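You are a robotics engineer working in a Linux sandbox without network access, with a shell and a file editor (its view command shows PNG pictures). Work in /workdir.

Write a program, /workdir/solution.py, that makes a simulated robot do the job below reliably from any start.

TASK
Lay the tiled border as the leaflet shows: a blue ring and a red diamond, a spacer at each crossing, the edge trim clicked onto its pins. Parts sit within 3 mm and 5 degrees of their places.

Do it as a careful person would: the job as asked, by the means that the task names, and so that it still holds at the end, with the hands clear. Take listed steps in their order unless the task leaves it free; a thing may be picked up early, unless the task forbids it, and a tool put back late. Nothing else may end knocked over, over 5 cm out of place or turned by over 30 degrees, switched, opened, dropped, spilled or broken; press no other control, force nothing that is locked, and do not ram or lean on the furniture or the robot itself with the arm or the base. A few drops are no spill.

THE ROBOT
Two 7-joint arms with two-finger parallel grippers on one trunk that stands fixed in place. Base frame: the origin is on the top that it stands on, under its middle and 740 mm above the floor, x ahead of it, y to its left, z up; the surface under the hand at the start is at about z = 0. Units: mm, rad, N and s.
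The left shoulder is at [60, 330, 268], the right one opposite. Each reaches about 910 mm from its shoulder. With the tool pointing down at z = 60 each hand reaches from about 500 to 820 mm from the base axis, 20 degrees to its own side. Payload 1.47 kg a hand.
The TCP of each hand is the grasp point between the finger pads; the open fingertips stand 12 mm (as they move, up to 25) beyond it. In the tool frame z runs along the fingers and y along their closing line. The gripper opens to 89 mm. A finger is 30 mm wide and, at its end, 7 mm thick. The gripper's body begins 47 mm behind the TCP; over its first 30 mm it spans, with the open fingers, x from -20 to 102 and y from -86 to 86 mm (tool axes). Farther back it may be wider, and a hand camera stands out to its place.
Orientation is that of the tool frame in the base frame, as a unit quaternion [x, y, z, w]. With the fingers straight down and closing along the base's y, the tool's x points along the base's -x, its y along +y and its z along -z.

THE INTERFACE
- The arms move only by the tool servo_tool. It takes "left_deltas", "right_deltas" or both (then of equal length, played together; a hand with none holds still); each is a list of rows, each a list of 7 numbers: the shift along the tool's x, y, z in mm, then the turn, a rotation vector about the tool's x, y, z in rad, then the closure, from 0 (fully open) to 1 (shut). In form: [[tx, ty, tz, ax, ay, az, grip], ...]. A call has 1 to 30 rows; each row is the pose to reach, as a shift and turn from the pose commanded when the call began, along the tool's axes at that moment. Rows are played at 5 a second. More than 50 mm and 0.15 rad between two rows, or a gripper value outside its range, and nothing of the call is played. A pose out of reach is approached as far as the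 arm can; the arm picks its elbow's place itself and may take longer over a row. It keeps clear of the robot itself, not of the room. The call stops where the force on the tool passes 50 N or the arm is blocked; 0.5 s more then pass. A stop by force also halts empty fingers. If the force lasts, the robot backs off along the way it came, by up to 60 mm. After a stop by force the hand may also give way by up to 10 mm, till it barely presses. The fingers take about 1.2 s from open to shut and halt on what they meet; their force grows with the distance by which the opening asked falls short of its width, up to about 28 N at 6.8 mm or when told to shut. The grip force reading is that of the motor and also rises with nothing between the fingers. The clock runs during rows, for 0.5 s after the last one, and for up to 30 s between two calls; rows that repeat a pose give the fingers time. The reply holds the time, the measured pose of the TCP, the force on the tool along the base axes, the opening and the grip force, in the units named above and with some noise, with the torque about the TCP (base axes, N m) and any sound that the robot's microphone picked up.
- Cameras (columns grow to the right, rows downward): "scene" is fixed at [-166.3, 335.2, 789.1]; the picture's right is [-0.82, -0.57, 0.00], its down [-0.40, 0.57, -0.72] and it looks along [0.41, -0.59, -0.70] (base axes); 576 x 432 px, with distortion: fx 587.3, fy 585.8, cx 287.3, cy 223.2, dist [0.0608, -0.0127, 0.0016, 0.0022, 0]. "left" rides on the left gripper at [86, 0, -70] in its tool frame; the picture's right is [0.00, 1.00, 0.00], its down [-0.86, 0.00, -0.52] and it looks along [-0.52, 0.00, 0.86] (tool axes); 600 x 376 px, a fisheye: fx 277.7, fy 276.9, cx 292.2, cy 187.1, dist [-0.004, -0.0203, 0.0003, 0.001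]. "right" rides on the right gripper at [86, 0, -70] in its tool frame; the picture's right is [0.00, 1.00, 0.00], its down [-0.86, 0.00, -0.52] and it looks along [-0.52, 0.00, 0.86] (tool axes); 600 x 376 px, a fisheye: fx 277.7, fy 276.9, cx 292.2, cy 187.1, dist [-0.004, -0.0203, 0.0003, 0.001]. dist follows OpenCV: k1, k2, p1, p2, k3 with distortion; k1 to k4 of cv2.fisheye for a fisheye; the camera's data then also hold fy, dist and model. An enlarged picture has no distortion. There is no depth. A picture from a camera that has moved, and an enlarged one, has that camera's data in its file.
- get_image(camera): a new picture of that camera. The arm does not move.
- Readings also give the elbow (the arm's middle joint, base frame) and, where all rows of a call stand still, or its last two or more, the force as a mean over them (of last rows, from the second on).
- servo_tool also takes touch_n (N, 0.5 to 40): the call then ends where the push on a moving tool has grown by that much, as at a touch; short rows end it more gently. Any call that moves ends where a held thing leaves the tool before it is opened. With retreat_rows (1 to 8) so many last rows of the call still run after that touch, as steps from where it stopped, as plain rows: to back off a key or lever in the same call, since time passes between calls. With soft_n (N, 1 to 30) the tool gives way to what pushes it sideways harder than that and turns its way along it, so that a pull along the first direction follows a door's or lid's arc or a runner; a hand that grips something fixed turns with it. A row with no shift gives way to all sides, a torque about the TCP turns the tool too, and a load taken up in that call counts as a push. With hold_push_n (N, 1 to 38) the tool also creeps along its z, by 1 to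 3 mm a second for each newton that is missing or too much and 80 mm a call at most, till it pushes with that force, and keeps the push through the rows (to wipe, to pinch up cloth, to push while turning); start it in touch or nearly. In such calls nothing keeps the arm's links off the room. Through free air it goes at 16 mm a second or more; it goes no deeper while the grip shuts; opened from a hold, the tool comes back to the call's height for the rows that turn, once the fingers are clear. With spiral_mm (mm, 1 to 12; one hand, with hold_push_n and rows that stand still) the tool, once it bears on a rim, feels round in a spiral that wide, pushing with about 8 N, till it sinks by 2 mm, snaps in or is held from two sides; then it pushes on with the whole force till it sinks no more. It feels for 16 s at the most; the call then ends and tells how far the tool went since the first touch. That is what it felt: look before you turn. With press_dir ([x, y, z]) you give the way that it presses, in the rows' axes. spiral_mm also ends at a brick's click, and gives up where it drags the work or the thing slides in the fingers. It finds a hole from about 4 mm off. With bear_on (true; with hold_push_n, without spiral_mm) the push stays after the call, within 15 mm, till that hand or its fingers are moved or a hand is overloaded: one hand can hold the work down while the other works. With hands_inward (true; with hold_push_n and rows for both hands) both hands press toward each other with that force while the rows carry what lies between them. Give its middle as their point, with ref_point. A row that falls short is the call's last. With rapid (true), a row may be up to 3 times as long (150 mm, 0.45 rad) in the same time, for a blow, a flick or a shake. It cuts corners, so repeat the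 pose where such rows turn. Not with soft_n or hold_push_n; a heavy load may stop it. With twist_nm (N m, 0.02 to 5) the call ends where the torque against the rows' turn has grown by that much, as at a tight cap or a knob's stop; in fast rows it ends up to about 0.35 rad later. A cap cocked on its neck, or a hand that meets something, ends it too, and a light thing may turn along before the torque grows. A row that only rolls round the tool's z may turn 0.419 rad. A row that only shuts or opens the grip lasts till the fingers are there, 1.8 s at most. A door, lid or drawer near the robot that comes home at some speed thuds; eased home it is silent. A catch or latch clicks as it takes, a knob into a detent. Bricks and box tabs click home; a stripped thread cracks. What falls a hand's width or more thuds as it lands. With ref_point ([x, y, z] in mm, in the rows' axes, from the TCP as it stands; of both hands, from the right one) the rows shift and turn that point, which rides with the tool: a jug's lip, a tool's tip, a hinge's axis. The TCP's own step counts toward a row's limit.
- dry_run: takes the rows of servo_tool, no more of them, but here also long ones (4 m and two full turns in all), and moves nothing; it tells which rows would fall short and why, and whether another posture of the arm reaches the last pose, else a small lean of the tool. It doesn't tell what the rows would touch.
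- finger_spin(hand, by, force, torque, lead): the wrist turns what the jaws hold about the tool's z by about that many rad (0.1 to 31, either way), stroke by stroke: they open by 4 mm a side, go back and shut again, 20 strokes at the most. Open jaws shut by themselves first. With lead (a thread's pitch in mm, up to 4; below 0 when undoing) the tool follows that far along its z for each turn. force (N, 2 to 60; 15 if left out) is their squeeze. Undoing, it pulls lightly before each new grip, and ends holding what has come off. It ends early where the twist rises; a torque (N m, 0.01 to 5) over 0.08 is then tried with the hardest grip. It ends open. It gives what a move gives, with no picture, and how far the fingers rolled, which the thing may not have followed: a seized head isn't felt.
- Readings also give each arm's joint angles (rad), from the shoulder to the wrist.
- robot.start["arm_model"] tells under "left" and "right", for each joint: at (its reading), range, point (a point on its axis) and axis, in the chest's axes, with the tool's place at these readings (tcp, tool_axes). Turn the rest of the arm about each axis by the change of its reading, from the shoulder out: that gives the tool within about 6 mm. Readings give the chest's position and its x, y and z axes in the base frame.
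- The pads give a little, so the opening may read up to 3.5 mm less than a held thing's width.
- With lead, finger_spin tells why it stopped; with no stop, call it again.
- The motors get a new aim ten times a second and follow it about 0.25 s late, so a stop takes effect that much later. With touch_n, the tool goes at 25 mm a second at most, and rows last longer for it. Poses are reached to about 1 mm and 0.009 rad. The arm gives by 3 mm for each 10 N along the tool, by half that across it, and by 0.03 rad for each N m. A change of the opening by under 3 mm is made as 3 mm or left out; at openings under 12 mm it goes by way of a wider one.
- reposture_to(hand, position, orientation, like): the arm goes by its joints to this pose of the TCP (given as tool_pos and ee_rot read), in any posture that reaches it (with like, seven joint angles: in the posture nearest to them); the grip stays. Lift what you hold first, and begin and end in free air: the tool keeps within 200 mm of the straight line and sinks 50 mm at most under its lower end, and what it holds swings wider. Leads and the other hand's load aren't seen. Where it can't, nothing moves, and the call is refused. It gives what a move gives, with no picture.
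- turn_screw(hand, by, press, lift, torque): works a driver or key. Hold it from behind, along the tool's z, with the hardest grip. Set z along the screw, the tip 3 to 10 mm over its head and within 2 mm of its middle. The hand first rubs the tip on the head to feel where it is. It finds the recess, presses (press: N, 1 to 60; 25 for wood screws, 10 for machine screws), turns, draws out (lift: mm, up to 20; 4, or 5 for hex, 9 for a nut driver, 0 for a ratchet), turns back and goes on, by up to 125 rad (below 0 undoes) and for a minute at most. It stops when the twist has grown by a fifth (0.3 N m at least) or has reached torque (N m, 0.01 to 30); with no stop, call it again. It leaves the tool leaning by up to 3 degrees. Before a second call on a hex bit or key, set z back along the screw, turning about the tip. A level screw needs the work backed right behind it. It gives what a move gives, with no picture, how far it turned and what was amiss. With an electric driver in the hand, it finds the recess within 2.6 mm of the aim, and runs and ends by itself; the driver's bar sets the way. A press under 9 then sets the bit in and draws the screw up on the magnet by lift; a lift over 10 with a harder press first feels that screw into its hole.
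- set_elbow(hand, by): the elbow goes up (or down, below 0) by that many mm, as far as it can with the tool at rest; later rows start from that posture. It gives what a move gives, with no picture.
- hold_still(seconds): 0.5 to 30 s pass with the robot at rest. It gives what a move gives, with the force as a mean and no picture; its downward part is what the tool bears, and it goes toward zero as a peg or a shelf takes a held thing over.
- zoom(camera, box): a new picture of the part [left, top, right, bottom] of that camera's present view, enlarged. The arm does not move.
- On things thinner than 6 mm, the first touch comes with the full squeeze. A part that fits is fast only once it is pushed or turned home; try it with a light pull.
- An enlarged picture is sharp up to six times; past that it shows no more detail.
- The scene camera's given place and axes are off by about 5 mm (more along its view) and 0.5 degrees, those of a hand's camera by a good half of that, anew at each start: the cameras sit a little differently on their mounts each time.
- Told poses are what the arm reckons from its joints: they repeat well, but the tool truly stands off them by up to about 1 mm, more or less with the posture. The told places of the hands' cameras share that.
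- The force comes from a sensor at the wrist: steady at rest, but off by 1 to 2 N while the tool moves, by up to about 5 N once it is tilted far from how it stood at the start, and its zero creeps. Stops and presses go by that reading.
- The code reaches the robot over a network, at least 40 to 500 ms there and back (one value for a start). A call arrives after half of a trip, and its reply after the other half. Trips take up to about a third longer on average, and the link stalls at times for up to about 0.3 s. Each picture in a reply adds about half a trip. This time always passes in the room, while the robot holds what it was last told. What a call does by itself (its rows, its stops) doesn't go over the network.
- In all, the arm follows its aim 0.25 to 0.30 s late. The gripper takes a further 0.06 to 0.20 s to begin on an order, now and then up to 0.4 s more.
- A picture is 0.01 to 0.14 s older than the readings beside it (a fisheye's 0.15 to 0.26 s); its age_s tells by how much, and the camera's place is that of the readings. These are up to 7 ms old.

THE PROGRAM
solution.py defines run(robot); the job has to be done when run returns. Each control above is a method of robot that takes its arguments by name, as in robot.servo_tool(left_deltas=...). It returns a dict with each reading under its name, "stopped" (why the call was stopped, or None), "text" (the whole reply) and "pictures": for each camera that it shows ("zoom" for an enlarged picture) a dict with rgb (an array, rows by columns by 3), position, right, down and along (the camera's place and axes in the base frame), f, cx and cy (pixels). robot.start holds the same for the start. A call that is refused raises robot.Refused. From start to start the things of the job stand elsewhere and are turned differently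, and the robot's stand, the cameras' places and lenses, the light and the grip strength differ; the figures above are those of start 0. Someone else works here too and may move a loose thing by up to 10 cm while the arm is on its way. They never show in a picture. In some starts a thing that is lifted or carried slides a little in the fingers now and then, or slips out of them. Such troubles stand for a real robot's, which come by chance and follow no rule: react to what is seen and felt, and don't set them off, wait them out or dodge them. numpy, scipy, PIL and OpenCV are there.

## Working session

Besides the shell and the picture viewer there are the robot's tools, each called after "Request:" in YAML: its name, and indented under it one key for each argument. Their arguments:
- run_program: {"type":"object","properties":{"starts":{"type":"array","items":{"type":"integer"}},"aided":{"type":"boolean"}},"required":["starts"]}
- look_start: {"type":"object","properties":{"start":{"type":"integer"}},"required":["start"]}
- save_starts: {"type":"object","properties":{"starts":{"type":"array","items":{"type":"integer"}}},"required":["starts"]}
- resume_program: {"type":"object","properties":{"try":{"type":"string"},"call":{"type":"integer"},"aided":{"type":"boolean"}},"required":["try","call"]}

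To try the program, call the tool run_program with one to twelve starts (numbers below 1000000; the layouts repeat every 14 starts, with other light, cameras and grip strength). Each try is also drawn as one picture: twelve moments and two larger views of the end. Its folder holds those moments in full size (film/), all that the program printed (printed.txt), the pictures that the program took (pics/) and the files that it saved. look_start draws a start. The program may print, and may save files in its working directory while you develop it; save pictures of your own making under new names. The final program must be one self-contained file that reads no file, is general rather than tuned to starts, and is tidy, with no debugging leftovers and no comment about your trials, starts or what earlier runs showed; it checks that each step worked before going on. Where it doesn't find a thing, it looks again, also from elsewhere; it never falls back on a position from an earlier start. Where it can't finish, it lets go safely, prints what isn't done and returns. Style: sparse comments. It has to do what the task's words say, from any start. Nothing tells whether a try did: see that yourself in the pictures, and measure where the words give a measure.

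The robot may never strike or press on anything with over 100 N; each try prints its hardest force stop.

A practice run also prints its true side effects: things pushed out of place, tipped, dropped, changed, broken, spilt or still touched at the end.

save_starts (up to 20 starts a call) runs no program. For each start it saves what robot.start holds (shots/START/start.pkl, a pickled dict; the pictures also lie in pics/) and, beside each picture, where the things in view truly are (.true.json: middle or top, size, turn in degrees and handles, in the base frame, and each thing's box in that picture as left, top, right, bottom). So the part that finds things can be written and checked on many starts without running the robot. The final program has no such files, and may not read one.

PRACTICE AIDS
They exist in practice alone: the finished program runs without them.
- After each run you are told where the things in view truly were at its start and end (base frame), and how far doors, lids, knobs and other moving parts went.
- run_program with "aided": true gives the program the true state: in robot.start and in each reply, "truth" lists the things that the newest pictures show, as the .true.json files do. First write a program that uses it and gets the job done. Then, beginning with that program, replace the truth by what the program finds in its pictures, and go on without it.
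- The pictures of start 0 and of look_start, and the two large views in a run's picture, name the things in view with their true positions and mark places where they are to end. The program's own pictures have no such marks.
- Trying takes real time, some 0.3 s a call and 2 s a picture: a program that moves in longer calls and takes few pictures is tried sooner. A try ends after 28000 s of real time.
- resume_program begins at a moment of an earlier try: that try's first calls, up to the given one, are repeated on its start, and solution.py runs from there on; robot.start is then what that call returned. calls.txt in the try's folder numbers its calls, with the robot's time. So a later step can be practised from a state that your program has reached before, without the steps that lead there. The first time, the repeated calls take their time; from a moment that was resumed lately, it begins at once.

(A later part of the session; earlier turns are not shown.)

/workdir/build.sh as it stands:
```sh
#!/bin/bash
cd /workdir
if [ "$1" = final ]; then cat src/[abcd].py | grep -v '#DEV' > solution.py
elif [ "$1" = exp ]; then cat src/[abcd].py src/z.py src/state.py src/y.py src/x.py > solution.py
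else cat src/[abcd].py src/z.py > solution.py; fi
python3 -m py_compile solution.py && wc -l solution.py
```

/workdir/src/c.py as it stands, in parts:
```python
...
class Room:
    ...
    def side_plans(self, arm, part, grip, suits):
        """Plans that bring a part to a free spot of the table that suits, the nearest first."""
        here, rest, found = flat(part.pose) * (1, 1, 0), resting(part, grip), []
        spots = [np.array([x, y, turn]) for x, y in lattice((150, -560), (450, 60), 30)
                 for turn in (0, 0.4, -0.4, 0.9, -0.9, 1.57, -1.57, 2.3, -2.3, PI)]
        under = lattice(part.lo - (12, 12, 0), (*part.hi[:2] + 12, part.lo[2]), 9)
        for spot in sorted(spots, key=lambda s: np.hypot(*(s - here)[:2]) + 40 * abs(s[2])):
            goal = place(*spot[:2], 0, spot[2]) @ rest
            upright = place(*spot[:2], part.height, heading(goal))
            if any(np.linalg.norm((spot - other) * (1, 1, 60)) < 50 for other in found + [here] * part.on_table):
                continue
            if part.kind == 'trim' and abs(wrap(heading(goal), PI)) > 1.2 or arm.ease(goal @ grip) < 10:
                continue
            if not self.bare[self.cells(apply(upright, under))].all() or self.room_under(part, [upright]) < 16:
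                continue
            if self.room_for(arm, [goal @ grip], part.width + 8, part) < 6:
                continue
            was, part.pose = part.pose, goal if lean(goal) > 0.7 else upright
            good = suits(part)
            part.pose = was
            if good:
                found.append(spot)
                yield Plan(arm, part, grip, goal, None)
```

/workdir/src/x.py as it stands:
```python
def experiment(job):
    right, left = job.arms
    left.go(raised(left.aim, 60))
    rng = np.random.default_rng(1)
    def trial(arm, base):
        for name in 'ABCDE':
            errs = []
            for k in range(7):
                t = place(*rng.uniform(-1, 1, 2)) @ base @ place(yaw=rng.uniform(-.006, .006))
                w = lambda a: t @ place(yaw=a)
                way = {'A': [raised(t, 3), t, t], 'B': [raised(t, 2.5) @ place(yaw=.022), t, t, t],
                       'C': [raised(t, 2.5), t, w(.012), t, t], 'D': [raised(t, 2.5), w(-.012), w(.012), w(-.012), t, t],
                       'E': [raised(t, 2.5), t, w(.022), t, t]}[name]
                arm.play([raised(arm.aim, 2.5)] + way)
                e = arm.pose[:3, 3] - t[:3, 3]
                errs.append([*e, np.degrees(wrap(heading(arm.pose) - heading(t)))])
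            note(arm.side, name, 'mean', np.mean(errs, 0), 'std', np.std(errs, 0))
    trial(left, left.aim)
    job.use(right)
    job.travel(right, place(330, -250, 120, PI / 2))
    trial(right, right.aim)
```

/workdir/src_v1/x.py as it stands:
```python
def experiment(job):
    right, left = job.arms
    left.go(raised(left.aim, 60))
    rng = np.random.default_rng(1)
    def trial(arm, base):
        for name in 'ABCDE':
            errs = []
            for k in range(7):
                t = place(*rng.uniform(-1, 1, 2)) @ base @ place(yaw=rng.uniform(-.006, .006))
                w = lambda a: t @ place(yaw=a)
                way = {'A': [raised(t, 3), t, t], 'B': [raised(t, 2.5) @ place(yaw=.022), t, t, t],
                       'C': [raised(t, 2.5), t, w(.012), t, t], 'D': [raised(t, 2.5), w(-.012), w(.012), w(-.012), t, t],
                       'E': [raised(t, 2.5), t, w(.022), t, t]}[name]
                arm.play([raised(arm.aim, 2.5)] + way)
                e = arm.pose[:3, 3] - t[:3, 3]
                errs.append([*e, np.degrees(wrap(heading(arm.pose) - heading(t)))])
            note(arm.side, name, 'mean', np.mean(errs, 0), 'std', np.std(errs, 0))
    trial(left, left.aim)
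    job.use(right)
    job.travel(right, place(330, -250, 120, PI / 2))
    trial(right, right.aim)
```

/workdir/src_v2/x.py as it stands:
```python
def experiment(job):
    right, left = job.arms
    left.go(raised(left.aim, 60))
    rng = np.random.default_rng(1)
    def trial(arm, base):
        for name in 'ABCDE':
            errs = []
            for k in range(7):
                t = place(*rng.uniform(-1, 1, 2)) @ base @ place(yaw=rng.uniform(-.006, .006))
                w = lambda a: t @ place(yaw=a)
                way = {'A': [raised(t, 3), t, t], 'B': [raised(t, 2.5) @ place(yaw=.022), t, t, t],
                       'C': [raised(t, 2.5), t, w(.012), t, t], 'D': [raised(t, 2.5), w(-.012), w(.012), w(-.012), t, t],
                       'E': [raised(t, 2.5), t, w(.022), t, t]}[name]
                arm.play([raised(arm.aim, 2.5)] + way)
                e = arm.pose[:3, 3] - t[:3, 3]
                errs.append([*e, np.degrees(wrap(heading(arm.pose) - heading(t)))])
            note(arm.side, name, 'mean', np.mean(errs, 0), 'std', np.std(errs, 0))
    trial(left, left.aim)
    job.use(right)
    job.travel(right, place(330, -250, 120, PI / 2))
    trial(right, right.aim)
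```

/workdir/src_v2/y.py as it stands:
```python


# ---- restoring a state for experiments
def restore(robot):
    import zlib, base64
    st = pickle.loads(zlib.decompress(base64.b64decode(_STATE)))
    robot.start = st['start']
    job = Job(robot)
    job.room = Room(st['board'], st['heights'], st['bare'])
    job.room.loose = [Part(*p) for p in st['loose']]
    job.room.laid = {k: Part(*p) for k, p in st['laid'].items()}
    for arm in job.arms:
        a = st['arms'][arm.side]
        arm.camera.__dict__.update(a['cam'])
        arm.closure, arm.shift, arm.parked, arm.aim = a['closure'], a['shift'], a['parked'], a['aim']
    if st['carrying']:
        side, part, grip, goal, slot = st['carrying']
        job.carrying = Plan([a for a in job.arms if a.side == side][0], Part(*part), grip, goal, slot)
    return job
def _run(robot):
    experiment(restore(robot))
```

```bash
cd /workdir; sed -i 's/found + \[here\] \* part.on_table/found + [here] * int(part.on_table)/' src/c.py; for s in 37 38 39; do echo == $s; grep -E "TROUBLE|END|Error|REFUSED|HEARD|lost|stock| cut |untwist|touch|press|wiggle|plan|grip" runs/018_start$s/log.txt | cut -c1-330; done
```

```text
== 37
 30 stock r(297,-51) b(408,-40) r(274,-454) b(362,-516) r(395,-394) b(279,33) r(374,100) b(189,-448) s(154,54) s(176,-38) s(244,-36) t(155,-280)
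 32 plan right red [297.23 -51.12 16.00 y178.75 l0.0] pick [297.23 -51.12 33.14 y178.75 l0.0] -> (0, 0) [330.83 -311.15 28.00 y89.46 l0.0]
 39   grip 50.0 27.6
 59 plan right blue [408.05 -39.57 16.00 y-5.62 l0.0] pick [408.05 -39.57 33.14 y-5.62 l0.0] -> (0, 3) [332.34 -151.36 28.00 y179.46 l0.0]
 68   grip 50.0 28.1
 82 plan right red [274.13 -454.06 16.00 y6.13 l0.0] pick [274.13 -454.06 33.14 y96.13 l0.0] -> (0, 1) [331.34 -257.91 28.00 y179.46 l0.0]
 89   grip 0.0 22.1
 89 TROUBLE the grip missed 
 97   lost red 56 [253.25 -502.23 16.10 y9.29 l0.3] 1.0
 99 plan right blue [361.76 -515.76 16.00 y-117.59 l0.0] pick [361.76 -515.76 33.14 y-117.59 l0.0] -> (0, 2) [331.84 -204.61 28.00 y89.46 l0.0]
107   grip 50.0 27.3
122 plan right red [373.56 100.22 16.00 y-86.18 l0.0] pick [373.56 100.22 33.14 y3.82 l0.0] -> (0, 1) [331.34 -257.91 28.00 y179.46 l0.0]
130   grip 50.0 27.6
143 plan right blue [278.83 32.99 16.00 y79.61 l0.0] pick [278.83 32.99 33.14 y169.61 l0.0] -> (1, 3) [278.60 -150.88 28.00 y-90.54 l0.0]
150   grip 50.0 27.0
167   untwist right [-2.812, 1.121, 2.29, 2.332, -0.752, 1.7, 1.323] [-1.052, -0.565, 0.017, 2.407, 0.005, 1.302, 0.531] [220.10 -599.80 280.10 y90.00 l0.3] 
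169 plan right red [253.25 -502.23 16.00 y9.29 l0.0] pick [253.25 -502.23 33.14 y-170.71 l0.0] -> (1, 0) [277.09 -310.65 28.00 y-0.54 l0.0]
176   grip 50.0 27.4
178   cut right [277.60 -310.20 65.20 y179.31 l0.2] aim [277.09 -310.65 65.14 y179.46 l0.0] [-0.4, 0.1, 0.1] stopped in row 9 (right hand): the held thing left the tool; the commanded pose is now the measured one
178 TROUBLE the right arm was stopped on its way 
187   lost red 71 [275.13 -315.81 32.03 y-8.97 l10.5] 1.0
    plan = self.choose(wishes)
    for plan in itertools.islice(room.side_plans(arm, part, grip, suits), 4 if strays else 2):
  File "solution.py", line 999, in side_plans
TypeError: can't multiply sequence by non-int of type 'numpy.bool'
190 END sim [272.2] real 335 cpu 12 {'servo_tool': (113, 265), 'get_image': (8, 9), 'zoom': (33, 32), 'dry_run': (34, 13), 'set_elbow': (1, 1), 'reposture_to': (1, 4)}
== 38
 30 stock r(306,-12) r(300,-457) b(375,-52) r(412,47) r(397,-473) b(202,-519) b(187,-443) b(293,92) s(105,-123) s(136,-18) s(223,14) t(157,-268)
 32 plan right red [306.07 -12.21 16.00 y-173.70 l0.0] pick [306.07 -12.21 33.14 y-173.70 l0.0] -> (0, 0) [332.33 -310.88 28.00 y90.12 l0.0]
 39   grip 50.0 27.6
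 52 plan right blue [375.35 -51.85 16.00 y2.01 l0.0] pick [375.35 -51.85 33.14 y2.01 l0.0] -> (0, 3) [331.99 -151.08 28.00 y-179.88 l0.0]
 60   grip 50.0 27.1
 88 plan right red [299.70 -457.29 16.00 y6.92 l0.0] pick [299.70 -457.29 33.14 y96.92 l0.0] -> (0, 1) [332.21 -257.63 28.00 y-179.88 l0.0]
 95   grip 50.0 27.4
108 plan right blue [202.06 -519.06 16.00 y-61.26 l0.0] pick [202.06 -519.06 33.14 y118.74 l0.0] -> (0, 2) [332.10 -204.33 28.00 y90.12 l0.0]
116   grip 50.0 26.9
140 plan right blue [293.32 92.25 16.00 y80.30 l0.0] pick [293.32 92.25 33.14 y170.30 l0.0] -> (1, 3) [278.24 -151.59 28.00 y-89.88 l0.0]
147   grip 50.0 27.3
175 plan left red [412.45 47.35 16.00 y-79.35 l0.0] pick [412.45 47.35 33.14 y-79.35 l0.0] -> (1, 0) [278.58 -310.99 28.00 y0.12 l0.0]
184   grip 50.0 27.1
208   untwist left [-1.941, 0.902, 2.595, 2.328, -0.419, 1.632, -0.757] [0.325, -0.71, -0.016, 2.353, -0.01, 1.497, -1.257] [319.90 249.20 330.20 y90.00 l0.1] 
210 plan right red [397.15 -472.98 16.00 y91.58 l0.0] pick [397.15 -472.98 33.14 y91.58 l0.0] -> (1, 1) [268.96 -257.46 28.00 y-89.88 l0.0]
217   grip 50.0 27.2
    plan = self.fetch([(slot, kind, self.on_board(-9.5 * (slot in SLID_IN), 0) @ goal, 0.5 * (slot[1] in (1, 2)))
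    plan = self.choose(wishes)
    for plan in itertools.islice(room.side_plans(arm, part, grip, suits), 4 if strays else 2):
  File "solution.py", line 999, in side_plans
TypeError: can't multiply sequence by non-int of type 'numpy.bool'
240 END sim [388.9] real 476 cpu 12 {'servo_tool': (155, 381), 'get_image': (8, 10), 'zoom': (43, 52), 'dry_run': (32, 16), 'set_elbow': (1, 1), 'reposture_to': (1, 4)}
== 39
 31 stock r(273,-11) b(396,-33) r(270,-457) r(407,64) r(400,-467) b(190,-426) b(276,84) b(326,-542) s(101,-37) s(153,-70) s(166,-1) t(170,-234)
 33 plan right red [273.23 -10.72 16.00 y160.61 l0.0] pick [273.23 -10.72 33.14 y160.61 l0.0] -> (0, 0) [332.31 -310.69 28.00 y89.78 l0.0]
 40   grip 50.2 27.4
 53 plan right blue [396.49 -33.00 16.00 y-20.19 l0.0] pick [396.49 -33.00 33.14 y-20.19 l0.0] -> (0, 3) [332.93 -150.89 28.00 y179.78 l0.0]
 61   grip 50.2 26.5
 74 plan right red [269.95 -457.43 16.00 y-4.10 l0.0] pick [269.95 -457.43 33.14 y85.90 l0.0] -> (0, 1) [332.52 -257.44 28.00 y179.78 l0.0]
 81   grip 50.2 27.0
 83   cut right [312.60 -390.10 69.20 y156.10 l0.4] aim [333.84 -287.11 68.14 y-114.21 l0.0] [0.2, 0.0, 0.3] stopped in row 9 (right hand): the held thing left the tool; the commanded pose is now the measured one
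 83 TROUBLE the right arm was stopped on its way 
 92   lost red 65 [309.87 -402.50 15.81 y82.45 l0.9] 1.0
 94 plan right red [406.98 64.26 16.00 y-98.86 l0.0] pick [406.98 64.26 33.14 y-8.86 l0.0] -> (0, 1) [332.52 -257.44 28.00 y179.78 l0.0]
102   grip 50.2 27.7
104   cut right [401.00 -125.10 68.00 y-51.34 l0.5] aim [332.52 -257.44 65.14 y-90.22 l0.0] [0.4, 0.2, 0.6] stopped in row 6 (right hand): the held thing left the tool; the commanded pose is now the measured one
104 TROUBLE the right arm was stopped on its way 
113   lost red 23 [412.84 -53.81 15.57 y-130.21 l0.5] 1.0
115 plan right blue [275.80 83.73 16.00 y90.23 l0.0] pick [275.80 83.73 33.14 y90.23 l0.0] -> (0, 2) [332.73 -204.14 28.00 y89.78 l0.0]
122   grip 50.2 27.3
136 plan right red [412.84 -53.81 16.00 y-130.21 l0.0] pick [412.84 -53.81 33.14 y-40.21 l0.0] -> (0, 1) [332.52 -257.44 28.00 y179.78 l0.0]
144   grip 50.2 27.5
157 plan right red [400.28 -467.00 16.00 y88.82 l0.0] pick [400.28 -467.00 33.14 y-91.18 l0.0] -> (1, 0) [278.56 -310.48 28.00 y-0.22 l0.0]
165   grip 50.2 27.3
179 plan right blue [325.93 -542.23 16.00 y-101.05 l0.0] pick [325.93 -542.23 33.14 y-11.05 l0.0] -> (1, 3) [279.18 -150.69 28.00 y-90.22 l0.0]
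192 plan right blue [324.24 -540.85 16.00 y-101.03 l0.0] pick [324.24 -540.85 33.14 y168.97 l0.0] -> (1, 3) [279.18 -150.69 28.00 y-90.22 l0.0]
200   grip 50.2 27.1
212 plan right red [309.87 -402.50 16.00 y82.45 l0.0] pick [309.87 -402.50 33.14 y82.45 l0.0] -> (1, 1) [269.27 -257.31 28.00 y-90.22 l0.0]
219   grip 50.2 27.8
220   cut right [308.20 -401.70 68.50 y82.62 l0.2] aim [309.43 -402.55 68.14 y82.43 l0.0] [0.1, 0.1, 0.1] stopped in row 3 (right hand): the held thing left the tool; the commanded pose is now the measured one
220 TROUBLE the right arm was stopped on its way 
229   lost red 71 [309.17 -403.95 15.60 y81.50 l0.2] 1.0
231 plan right red [309.17 -403.95 16.00 y81.50 l0.0] pick [309.17 -403.95 33.14 y-98.50 l0.0] -> (1, 1) [269.27 -257.31 28.00 y-90.22 l0.0]
239   grip 50.2 27.3
    plan = self.fetch([(slot, kind, self.on_board(-9.5 * (slot in SLID_IN), 0) @ goal, 0.5 * (slot[1] in (1, 2)))
    plan = self.choose(wishes)
    for plan in itertools.islice(room.side_plans(arm, part, grip, suits), 4 if strays else 2):
  File "solution.py", line 999, in side_plans
TypeError: can't multiply sequence by non-int of type 'numpy.bool'
259 END sim [362.7] real 455 cpu 14 {'servo_tool': (147, 348), 'get_image': (8, 9), 'zoom': (45, 49), 'set_elbow': (2, 3), 'dry_run': (57, 34)}
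```

```bash
cd /workdir; cat src/b.py; cat tmp/replay.py tmp/calls.py
```

```text
# ---------------------------------------------------------------- finding things

CELL = 2.0
GRID = np.stack(np.meshgrid(np.arange(0, 720, CELL), np.arange(-800, 340, CELL), indexing='ij'), -1)
FAR = 430.0


def level(z):
    return np.dstack([GRID, np.full(GRID.shape[:2], float(z))])


def chart(view, z, far=FAR):
    """A view's colours on the plane at height z, and where on it the view sees."""
    points = level(z)
    seen = np.linalg.norm(GRID - view.eye[:2], axis=-1) < far
    seen[seen] = view.sees(points[seen])
    return view.colours(points), seen


def footprint(box, margin):
    pose, lo, hi = box
    outline = cv2.convexHull(apply(pose, corners(lo - margin, hi + margin))[:, :2].astype(np.float32))[:, 0]
    mask = np.zeros(GRID.shape[:2], np.uint8)
    cv2.fillConvexPoly(mask, np.round((outline - GRID[0, 0])[:, ::-1] / CELL).astype(np.int32), 1)
    return mask > 0


def match(evidence, pattern, size, yaws, least, gap):
    """Places (score, x, y, yaw), best first, where evidence (-1 to 1) agrees with pattern(x, y)."""
    rows, cols = np.nonzero(evidence > 0)
    if not len(rows):
        return []
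    n = int(size / CELL)
    window = np.s_[max(rows.min() - n, 0):rows.max() + n, max(cols.min() - n, 0):cols.max() + n]
    evidence = evidence[window].astype(np.float32)
    u, v = np.mgrid[-n:n + 1, -n:n + 1] * CELL
    scores = []
    for yaw in yaws:
        kernel = pattern(u * np.cos(yaw) + v * np.sin(yaw), v * np.cos(yaw) - u * np.sin(yaw))
        kernel = sum(side * s / side.sum() / 2 for s in (1, -1) for side in [np.maximum(kernel * s, 0)])
        scores.append(cv2.filter2D(evidence, -1, kernel.astype(np.float32), borderType=cv2.BORDER_CONSTANT))
    best, turn, found = np.max(scores, 0), np.argmax(scores, 0), []
    while best.max() > least and len(found) < 12:
        at = np.unravel_index(best.argmax(), best.shape)
        found.append((best[at], *GRID[window][at], yaws[turn[at]]))
        best[np.linalg.norm(GRID[window] - GRID[window][at], axis=-1) < gap] = -1
    return found


def bareness(views, z, far=FAR):
    """How surely some view sees the table through each point at height z, and which any sees."""
    bare, known = np.zeros(GRID.shape[:2], np.float32), np.zeros(GRID.shape[:2], bool)
    for view in views:
        colours, seen = chart(view, z, far)
        bare = np.maximum(bare, cv2.blur(colours['table'] * seen, (2, 2)))
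        known |= seen
    return bare, known


def learn_tint(camera, views):
    points = level(0)[50:225:4, 120:475:4].reshape(-1, 3)
    tints = np.vstack([view.sample(view.tints, view.project(points))[view.sees(points)] for view in views])
    tint = np.median(tints[tints.sum(1) > np.median(tints.sum(1))], 0)
    for _ in range(5):
        tint = np.median(tints[np.argsort(np.linalg.norm(tints - tint, axis=1))[:len(tints) // 3]], 0)
    camera.table = tint


def find_board(views):
    def pattern(x, y):
        out = np.maximum(abs(x + 5) - 80, abs(y) - 130)
        return ((out < 0) & (out > -40)) * 1.0 - ((out > 0) & (out < 12))

    bare, known = bareness(views, BED)
    for _, x, y, yaw in match((1 - 2 * bare) * known, pattern, 175, np.radians(np.arange(-24, 25, 2)), 0.55, 100):
        return place(x, y, 0, yaw)
    return None


def calibrate(camera, views, board):
    """Fits the camera's seat and the board's pose to views of the board from several sides."""
    def poses(x):
        seat = motion(x[6:12])
        return [view.pose @ inv(view.told @ seat) @ board @ motion(x[:6] + x[12 + 6 * k:18 + 6 * k])
                for k, view in enumerate(views)]

    things = [(view, board_edges(apply(inv(board), view.eye)), ()) for view in views]
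    spread = [5, 5, 0, 0, 0, 0.03] + [3] * 3 + [0.006] * 3 + ([0.4] * 3 + [0.001] * 3) * len(views)
    rims = [(view, rows[rows[:, 2] == BED], boxes) for view, rows, boxes in things]
    x, _ = refine(rims, poses, spread, (9, 6, 4, 3, 2))
    x, found = refine(things, poses, spread, (2, 1.5, 1, 1), x)
    if min(share for share, _ in found) < 0.45:
        return None
    camera.mount, camera.margin = x[6:12], 1.2
    return board @ motion(x[:6])


def paint(colour):
    def pattern(x, y):
        u, v = 25 - x, 25 - y
        band = abs(np.hypot(u, v) - 31.5) < 12.5 if colour == 'blue' else abs(u + v - 36) < 14
        return (np.maximum(abs(x), abs(y)) < 25) * (2.0 * band - 1)
    return pattern


def find_tiles(views, allowed):
    """Tiles on the table; of several sightings the nearest counts."""
    sightings = []
    for view in views:
        colours, seen = chart(view, 16, 380)
        for colour in TILES:
            evidence = (2 * colours[colour] - 1) * (seen & allowed)
            for _, x, y, yaw in match(evidence, paint(colour), 36, np.arange(36) * PI / 18, 0.6, 35):
                tile = Part(colour, place(x, y, 16, yaw))
                tile.pose, share = fit([view], tile, tile.pose, (3, 3, 0, 0, 0, 0.1), (4, 3, 2))
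                if share > 0.7:
                    sightings.append((apart(tile.pose, view.pose), tile))
    tiles = []
    for _, tile in sorted(sightings, key=lambda s: s[0]):
        if all(apart(tile.pose, other.pose) > 35 for other in tiles):
            tiles.append(tile)
    return tiles


def find_spacers(views, allowed, z=10):
    votes, voters = np.zeros(GRID.shape[:2]), np.full(GRID.shape[:2], 0.2)
    for view in views:
        colours, seen = chart(view, z)
        votes, voters = votes + colours['spacer'] * seen, voters + seen
    blobs = ((votes / voters > 0.6) & allowed).astype(np.uint8)
    _, _, stats, middles = cv2.connectedComponentsWithStats(blobs)
    return [Part('spacer', place(*(GRID[0, 0] + middle[::-1] * CELL), z + 15.5))
            for middle, area in zip(middles[1:], stats[1:, 4] * CELL ** 2) if 100 < area < 1500]


def find_trim(views, allowed):
    def pattern(x, y):
        out = np.maximum(abs(x) - 7, abs(y) - 113)
        return (out < -1) * 1.0 - ((out > 1) & (out < 12))

    bare, known = bareness(views, 16)
    evidence = (1 - 2 * bare) * (known & allowed)
    for _, x, y, yaw in match(evidence, pattern, 126, np.radians(np.arange(-90, 90, 2)), 0.55, 60):
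        trim = Part('trim', place(x, y, 16, yaw))
        near = sorted(views, key=lambda view: apart(view.pose, trim.pose))[:4]
        trim.pose, _ = fit(near, trim, trim.pose, (2, 4, 0, 0, 0, 0.02), (4, 3, 2), on_table=True)
        return [trim]
    return []


def tile_guesses(views, colour, allowed):
    guesses = []
    for view, z in itertools.product(views, (16, 28, 42)):
        colours, seen = chart(view, z)
        evidence = (2 * colours[colour] - 1) * (seen & allowed)
        guesses += [(score, place(x, y, z, yaw))
                    for score, x, y, yaw in match(evidence, paint(colour), 36, np.arange(36) * PI / 18, 0.4, 25)]
    return [pose for _, pose in sorted(guesses, key=lambda g: -g[0])]


def spacer_guesses(views, allowed):
    guesses = []
    for z in (0, BED, FACE):
        for spacer in find_spacers(views, allowed, z + 10):
            guesses += [spacer.pose @ place(yaw=k * PI / 8) for k in range(4)]
            guesses += [spacer.pose @ place(z=-20.5, yaw=k * PI / 6) @ place(13) @ pitched(1.85) @ place(yaw=PI / 4)
                        for k in range(12)]
    return guesses


def trim_guesses(views, allowed):
    """Poses from pairs of dark spots that lie as far apart as the trim's holes."""
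    guesses = []
    for view, z in itertools.product(views, range(16, 64, 3)):
        points = level(z)[allowed]
        points = points[view.sees(points)][:30000]
        if not len(points):
            continue
        light = view.sample(view.layers[LIGHT], view.project(points[:, None] + np.vstack([(0, 0, 0), ring(5, 0, 8)])))
        dark, holes = np.log((light[:, 1:].min(1) + 10) / (light[:, 0] + 10)), []
        while dark.max() > 0.2 and len(holes) < 8:
            holes.append((dark.max(), points[dark.argmax()]))
            dark[np.linalg.norm(points - holes[-1][1], axis=1) < 8] = 0
        guesses += [(min(s, t), place(*(a + b) / 2, np.arctan2(a[0] - b[0], b[1] - a[1])))
                    for (s, a), (t, b) in itertools.combinations(holes, 2) if abs(np.linalg.norm(a - b) - 170) < 2.5]
    return [pose for _, pose in sorted(guesses, key=lambda g: -g[0])]


def find_lost(views, lost, others):
    """Where a part has got to, near its last pose and lying in any way; None where it isn't seen."""
    allowed = np.linalg.norm(GRID - lost.pose[:2, 3], axis=-1) < (260 if lost.kind == 'trim' else 160)
    kin = [other for other in others if other.kind == lost.kind]
    if lost.kind in TILES:
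        guesses = tile_guesses(views, lost.kind, allowed)
    elif lost.kind == 'spacer':
        guesses = spacer_guesses(views, allowed & ~np.any([footprint(other.box(), 2) for other in kin], 0))
    else:
        guesses = trim_guesses(views, allowed) + [trim.pose for trim in find_trim(views, allowed)]

    def new(pose):
        return all(np.linalg.norm(pose[:3, 3] - other.pose[:3, 3]) > 13 for other in kin)

    best = (None, 0.6)
    for guess in list(filter(new, guesses))[:48]:
        pose, share = fit(views, lost, guess, (4, 4, 4, 0.2, 0.2, 0.2), (7, 5, 3, 2, 1, 0.8),
                          on_table=guess[2, 3] < 17)
        if share > best[1] and new(pose):
            best = pose, share
        if best[1] > 0.88:
            break
    note('  lost', lost.kind, len(guesses), best[0] is not None and show(best[0]), round(best[1], 2))  #DEV
    for view in views: keep(view, [(lost.edges(view, True), best[0], ())] * (best[0] is not None))  #DEV
    return best[0]


def table_map(views):
    """Where the table is bare, and how tall what stands behind its bare part may be."""
    square = lambda n: np.ones((n, n), np.uint8)
    bare = cv2.morphologyEx((bareness(views, 0, 650)[0] > 0.5).astype(np.uint8), cv2.MORPH_CLOSE, square(2))
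    bare = cv2.morphologyEx(bare, cv2.MORPH_OPEN, square(3))
    _, labels, stats, _ = cv2.connectedComponentsWithStats(bare, connectivity=4)
    bare = (bare > 0) & (stats[labels, 4] * CELL ** 2 > 4000)
    table = np.zeros(bare.shape, np.uint8)
    cv2.fillConvexPoly(table, cv2.convexHull(np.argwhere(bare)[:, ::-1].astype(np.int32)), 1)
    table = np.maximum.accumulate(cv2.erode(table, square(5)), 0) > 0
    return bare, table


def standing(covered, behind):
    """Heights of what isn't part of the job: wide things behind x are taken as leaflet tents."""
    wide = cv2.morphologyEx((covered & (GRID[..., 0] > behind)).astype(np.uint8), cv2.MORPH_OPEN,
                            np.ones((33, 33), np.uint8))
    wide = cv2.dilate(wide, np.ones((5, 5), np.uint8)) & covered
    depth = np.cumsum(wide, 0) * CELL
    return np.where(wide > 0, np.clip(10 + 2.9 * depth, 10, 280), 60.0 * covered)
# usage: replay.py RUN [out picture numbers...]; replays recorded replies through the present src
exec(open('/workdir/tmp/dev.py').read())
import os
def note(*a): print(f'{RB.k:3d}',*a) if RB.k>=QUIET else None
def show(T): return f'[{T[0,3]:.2f} {T[1,3]:.2f} {T[2,3]:.2f} y{np.degrees(heading(T)):.2f} l{np.degrees(lean(T)):.1f}]'
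def brief(r): return ' | '.join(l for l in r['text'].split('\n') if not l.startswith(('left_', 'right_', 'chest', 'time')) and 'joints allow' not in l)[:260]
KEPT={}; QUIET=0
def keep(view,items): KEPT.setdefault(RB.k,(view,[]))[1].extend(items)
class End(BaseException): pass
class Replay:
    class Refused(Exception): pass
    def __init__(s,run,stop=10**9):
        s.start,s.rec=pickle.load(open(glob.glob(f'/workdir/runs/{run}*/rec.pkl')[0],'rb')); s.k=0; s.stop=stop
    def __getattr__(s,name):
        def call(**kw):
            if s.k>=min(len(s.rec),s.stop) or s.rec[s.k][0]!=name: print('replay ends at',s.k,name); raise End()
            r=s.rec[s.k][2]; s.k+=1
            if isinstance(r,str): raise s.Refused(r)
            r=dict(r); r['pictures']={k:dict(p,rgb=cv2.imdecode(p['rgb'],1)) for k,p in r['pictures'].items()}
            return r
        return call
def replay(run,stop=10**9,quiet=0,own=True):
    global RB,JOB,QUIET
    if own: exec(open(glob.glob(f'/workdir/runs/{run}*/solution.py')[0]).read().split('# ---- development harness')[0],globals())
    QUIET=quiet; RB=Replay(run,stop); JOB=Job(RB)
    try: JOB.work()
    except End: pass
    except Trouble as t: print('Trouble',t)
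    return JOB
def pic(k,scale=1,marks=True):
    view,items=KEPT[k]; im=None
    for rows,T,boxes in items if marks else []: im=draw(view,[(rows,T)],scale,im,boxes)
    if im is None: im=draw(view,[],scale)
    cv2.putText(im,str(k),(5,20),0,.7,(255,255,255),2); return im
def raw(run,ks,cols=3):
    rec=Replay(run).rec; ims=[]
    for k in ks:
        im=np.clip(cv2.imdecode(list(rec[k-1][2]['pictures'].values())[0]['rgb'],1)[:,:,::-1]*1.2,0,255).astype(np.uint8).copy(); cv2.putText(im,str(k),(5,20),0,.7,(255,255,255),2); ims.append(im)
    montage(ims,cols)
if __name__=='__main__' and len(sys.argv)>1:
    ks=[int(a) for a in sys.argv[2:]]
    replay(sys.argv[1],max(ks) if ks else 10**9,min(ks) if ks else 0)
    if ks: montage([pic(k) for k in ks if k in KEPT],3)
import sys,pickle,glob,numpy as np
from scipy.spatial.transform import Rotation as R
np.set_printoptions(precision=2,suppress=True,linewidth=200)
run=sys.argv[1]; start,rec=pickle.load(open(glob.glob(f'/workdir/runs/{run}*/rec.pkl')[0],'rb'))
for a in sys.argv[2:]:
    lo,hi=map(int,a.split('-'))
    for k in range(lo,hi+1):
        n,kw,r=rec[k-1]
        if n!='servo_tool': print(k,n); continue
        s='left' if 'left_deltas' in kw else 'right'; rows=np.array(kw[s+'_deltas'])
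        M=R.from_quat(r[s+'_ee_rot']).as_matrix(); yaw=np.degrees(np.arctan2(-M[1,0],-M[0,0]))
        d=M@rows[-1,:3]
        print(k,s[0],len(rows),'d',d,'dyaw %.2f'%-np.degrees(rows[-1,5]),'->',np.array(r[s+'_tool_pos']),'yaw %.2f'%yaw,'F',r[s+'_ft_force'],'o',r[s+'_opening'],'t',r['time_s'],{k:v for k,v in kw.items() if 'deltas' not in k},'S' if r['stopped'] else '')
    print()
```

```bash
cd /workdir; ./build.sh
```

```text
1766 solution.py
```

Request:
run_program:
  starts: [37,38,39,33]

```text
start 37: the program ran to its end; ended at 712 s after 532 calls; force stops 0; side effects: none; picture: runs/019_start37/film.png
truly, at the start (base frame, mm): blue cement tile middle [408.0, -39.0, 8.0], turned -5.0 degrees; blue cement tile middle [363.0, -514.0, 8.0], turned -117.0 degrees; blue cement tile middle [279.0, 34.0, 8.0], turned 80.0 degrees; blue cement tile middle [189.0, -448.0, 8.0], turned -146.0 degrees; red cement tile middle [396.0, -393.0, 8.0], turned 108.0 degrees; red cement tile middle [297.0, -51.0, 8.0], turned 179.0 degrees; red cement tile middle [275.0, -453.0, 8.0], turned 7.0 degrees; red cement tile middle [373.0, 101.0, 8.0], turned -86.0 degrees; green cross spacer middle [175.0, -38.0, 13.0], turned -73.0 degrees; green cross spacer middle [243.0, -36.0, 13.0], turned -95.0 degrees; green cross spacer middle [153.0, 54.0, 13.0], turned -42.0 degrees; front edge trim middle [155.0, -281.0, 8.0], turned -89.0 degrees; leaflet middle [555.0, -197.0, 133.0], turned -91.0 degrees; chrome cover dome middle [275.0, 190.0, 12.0], turned -90.0 degrees; red handwheel middle [360.0, 230.0, 11.0], turned -90.0 degrees; brass bonnet middle [190.0, 205.0, 29.0], turned -90.0 degrees
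truly, at the end (base frame, mm): blue cement tile middle [332.0, -150.0, 20.0], turned -180.0 degrees; blue cement tile middle [278.0, -150.0, 20.0], turned -90.0 degrees; blue cement tile middle [332.0, -203.0, 20.0], turned 90.0 degrees; blue cement tile middle [279.0, -203.0, 20.0], turned 0.0 degrees; red cement tile middle [278.0, -257.0, 20.0], turned -90.0 degrees; red cement tile middle [332.0, -310.0, 20.0], turned 90.0 degrees; red cement tile middle [332.0, -256.0, 20.0], turned 180.0 degrees; red cement tile middle [279.0, -309.0, 20.0], turned 0.0 degrees; green cross spacer middle [306.0, -177.0, 32.0], turned -90.0 degrees; green cross spacer middle [306.0, -230.0, 32.0], turned -90.0 degrees; green cross spacer middle [306.0, -283.0, 32.0], turned -90.0 degrees; front edge trim middle [246.0, -230.0, 20.0], turned -90.0 degrees; chrome cover dome middle [275.0, 190.0, 12.0], turned -90.0 degrees; blue index button middle [270.0, 275.0, 7.0], turned -90.0 degrees; brass bonnet middle [190.0, 205.0, 29.0], turned -90.0 degrees
Setback: the right arm was stopped on its way
Setback: the right arm was stopped on its way
Setback: the right arm was stopped on its way
Setback: the right arm was stopped on its way
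Setback: the right arm was stopped on its way
The border is laid.

start 38: the program ran to its end; ended at 593 s after 383 calls; force stops 0; side effects: none; picture: runs/019_start38/film.png
truly, at the start (base frame, mm): blue cement tile middle [375.0, -52.0, 8.0], turned 2.0 degrees; blue cement tile middle [201.0, -517.0, 8.0], turned -61.0 degrees; blue cement tile middle [293.0, 92.0, 8.0], turned 80.0 degrees; blue cement tile middle [186.0, -441.0, 8.0], turned 176.0 degrees; red cement tile middle [396.0, -471.0, 8.0], turned 92.0 degrees; red cement tile middle [307.0, -12.0, 8.0], turned -174.0 degrees; red cement tile middle [299.0, -456.0, 8.0], turned 7.0 degrees; red cement tile middle [413.0, 47.0, 8.0], turned -79.0 degrees; green cross spacer middle [105.0, -121.0, 13.0], turned -59.0 degrees; green cross spacer middle [136.0, -17.0, 13.0], turned -113.0 degrees; green cross spacer middle [223.0, 14.0, 13.0], turned -59.0 degrees; front edge trim middle [157.0, -267.0, 8.0], turned -89.0 degrees; leaflet middle [545.0, -223.0, 133.0], turned -92.0 degrees; chrome cover dome middle [275.0, 190.0, 12.0], turned -90.0 degrees; red handwheel middle [360.0, 230.0, 11.0], turned -90.0 degrees; brass bonnet middle [190.0, 205.0, 29.0], turned -90.0 degrees
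truly, at the end (base frame, mm): blue cement tile middle [332.0, -150.0, 20.0], turned -180.0 degrees; blue cement tile middle [332.0, -203.0, 20.0], turned 90.0 degrees; blue cement tile middle [279.0, -150.0, 20.0], turned -90.0 degrees; blue cement tile middle [279.0, -203.0, 20.0], turned 0.0 degrees; red cement tile middle [279.0, -256.0, 20.0], turned -90.0 degrees; red cement tile middle [332.0, -310.0, 20.0], turned 90.0 degrees; red cement tile middle [332.0, -256.0, 20.0], turned 180.0 degrees; red cement tile middle [279.0, -310.0, 20.0], turned 0.0 degrees; green cross spacer middle [305.0, -283.0, 32.0], turned -90.0 degrees; green cross spacer middle [306.0, -230.0, 32.0], turned 0.0 degrees; green cross spacer middle [306.0, -177.0, 32.0], turned -90.0 degrees; front edge trim middle [246.0, -230.0, 20.0], turned -90.0 degrees; red handwheel middle [360.0, 230.0, 11.0], turned -90.0 degrees; chrome cover dome middle [275.0, 190.0, 12.0], turned -90.0 degrees; brass bonnet middle [190.0, 205.0, 29.0], turned -90.0 degrees; brown union nut middle [175.0, 430.0, 12.0], turned -90.0 degrees
The border is laid.

start 39: the program ran to its end; ended at 799 s after 543 calls; force stops 0; side effects: none; picture: runs/019_start39/film.png
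truly, at the start (base frame, mm): blue cement tile middle [396.0, -33.0, 8.0], turned -20.0 degrees; blue cement tile middle [324.0, -539.0, 8.0], turned -101.0 degrees; blue cement tile middle [276.0, 85.0, 8.0], turned 90.0 degrees; blue cement tile middle [189.0, -425.0, 8.0], turned 158.0 degrees; red cement tile middle [399.0, -465.0, 8.0], turned 89.0 degrees; red cement tile middle [274.0, -11.0, 8.0], turned 161.0 degrees; red cement tile middle [269.0, -456.0, 8.0], turned -4.0 degrees; red cement tile middle [407.0, 65.0, 8.0], turned -99.0 degrees; green cross spacer middle [151.0, -71.0, 13.0], turned -106.0 degrees; green cross spacer middle [101.0, -38.0, 13.0], turned -49.0 degrees; green cross spacer middle [164.0, -1.0, 13.0], turned -72.0 degrees; front edge trim middle [170.0, -235.0, 8.0], turned -92.0 degrees; leaflet middle [571.0, -302.0, 133.0], turned -90.0 degrees; red handwheel middle [360.0, 230.0, 11.0], turned -90.0 degrees; chrome cover dome middle [275.0, 190.0, 12.0], turned -90.0 degrees; brass bonnet middle [190.0, 205.0, 29.0], turned -90.0 degrees
truly, at the end (base frame, mm): blue cement tile middle [332.0, -150.0, 20.0], turned -180.0 degrees; blue cement tile middle [332.0, -204.0, 20.0], turned 90.0 degrees; blue cement tile middle [279.0, -150.0, 20.0], turned -90.0 degrees; blue cement tile middle [279.0, -204.0, 20.0], turned 0.0 degrees; red cement tile middle [279.0, -256.0, 20.0], turned -91.0 degrees; red cement tile middle [332.0, -310.0, 20.0], turned 90.0 degrees; red cement tile middle [332.0, -257.0, 20.0], turned -180.0 degrees; red cement tile middle [279.0, -310.0, 20.0], turned 0.0 degrees; green cross spacer middle [306.0, -230.0, 32.0], turned 0.0 degrees; green cross spacer middle [306.0, -284.0, 32.0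], turned -90.0 degrees; green cross spacer middle [306.0, -178.0, 32.0], turned -90.0 degrees; front edge trim middle [246.0, -230.0, 20.0], turned -90.0 degrees; chrome cover dome middle [275.0, 190.0, 12.0], turned -90.0 degrees; brass bonnet middle [190.0, 205.0, 29.0], turned -90.0 degrees
Setback: the right arm was stopped on its way
Setback: the right arm was stopped on its way
Setback: the right arm was stopped on its way
Setback: the right arm was stopped on its way
Setback: the right arm was stopped on its way
The border is laid.

start 33: the program ran to its end; ended at 627 s after 464 calls; force stops 0; side effects: none; picture: runs/019_start33/film.png
truly, at the start (base frame, mm): blue cement tile middle [379.0, -25.0, 8.0], turned -8.0 degrees; blue cement tile middle [227.0, -496.0, 8.0], turned -103.0 degrees; blue cement tile middle [289.0, 92.0, 8.0], turned 70.0 degrees; blue cement tile middle [176.0, -417.0, 8.0], turned 164.0 degrees; red cement tile middle [380.0, -421.0, 8.0], turned 88.0 degrees; red cement tile middle [278.0, -26.0, 8.0], turned 164.0 degrees; red cement tile middle [282.0, -409.0, 8.0], turned -14.0 degrees; red cement tile middle [396.0, 49.0, 8.0], turned -91.0 degrees; green cross spacer middle [192.0, -96.0, 13.0], turned -101.0 degrees; green cross spacer middle [137.0, -52.0, 13.0], turned -69.0 degrees; green cross spacer middle [109.0, 23.0, 13.0], turned -92.0 degrees; front edge trim middle [180.0, -258.0, 8.0], turned -95.0 degrees; leaflet middle [560.0, -195.0, 133.0], turned -93.0 degrees; red handwheel middle [360.0, 230.0, 11.0], turned -90.0 degrees; chrome cover dome middle [275.0, 190.0, 12.0], turned -90.0 degrees
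truly, at the end (base frame, mm): blue cement tile middle [332.0, -150.0, 20.0], turned -180.0 degrees; blue cement tile middle [332.0, -204.0, 20.0], turned 90.0 degrees; blue cement tile middle [280.0, -150.0, 20.0], turned -90.0 degrees; blue cement tile middle [278.0, -204.0, 20.0], turned 0.0 degrees; red cement tile middle [279.0, -257.0, 20.0], turned -90.0 degrees; red cement tile middle [332.0, -310.0, 20.0], turned 90.0 degrees; red cement tile middle [279.0, -310.0, 20.0], turned 0.0 degrees; red cement tile middle [332.0, -257.0, 20.0], turned -180.0 degrees; green cross spacer middle [306.0, -177.0, 32.0], turned -90.0 degrees; green cross spacer middle [306.0, -231.0, 32.0], turned -90.0 degrees; green cross spacer middle [306.0, -283.0, 32.0], turned -90.0 degrees; front edge trim middle [246.0, -230.0, 20.0], turned -90.0 degrees; chrome cover dome middle [275.0, 190.0, 12.0], turned -90.0 degrees
Setback: the right arm was stopped on its way
Setback: the right arm was stopped on its way
Setback: the right arm was stopped on its way
The border is laid.
```

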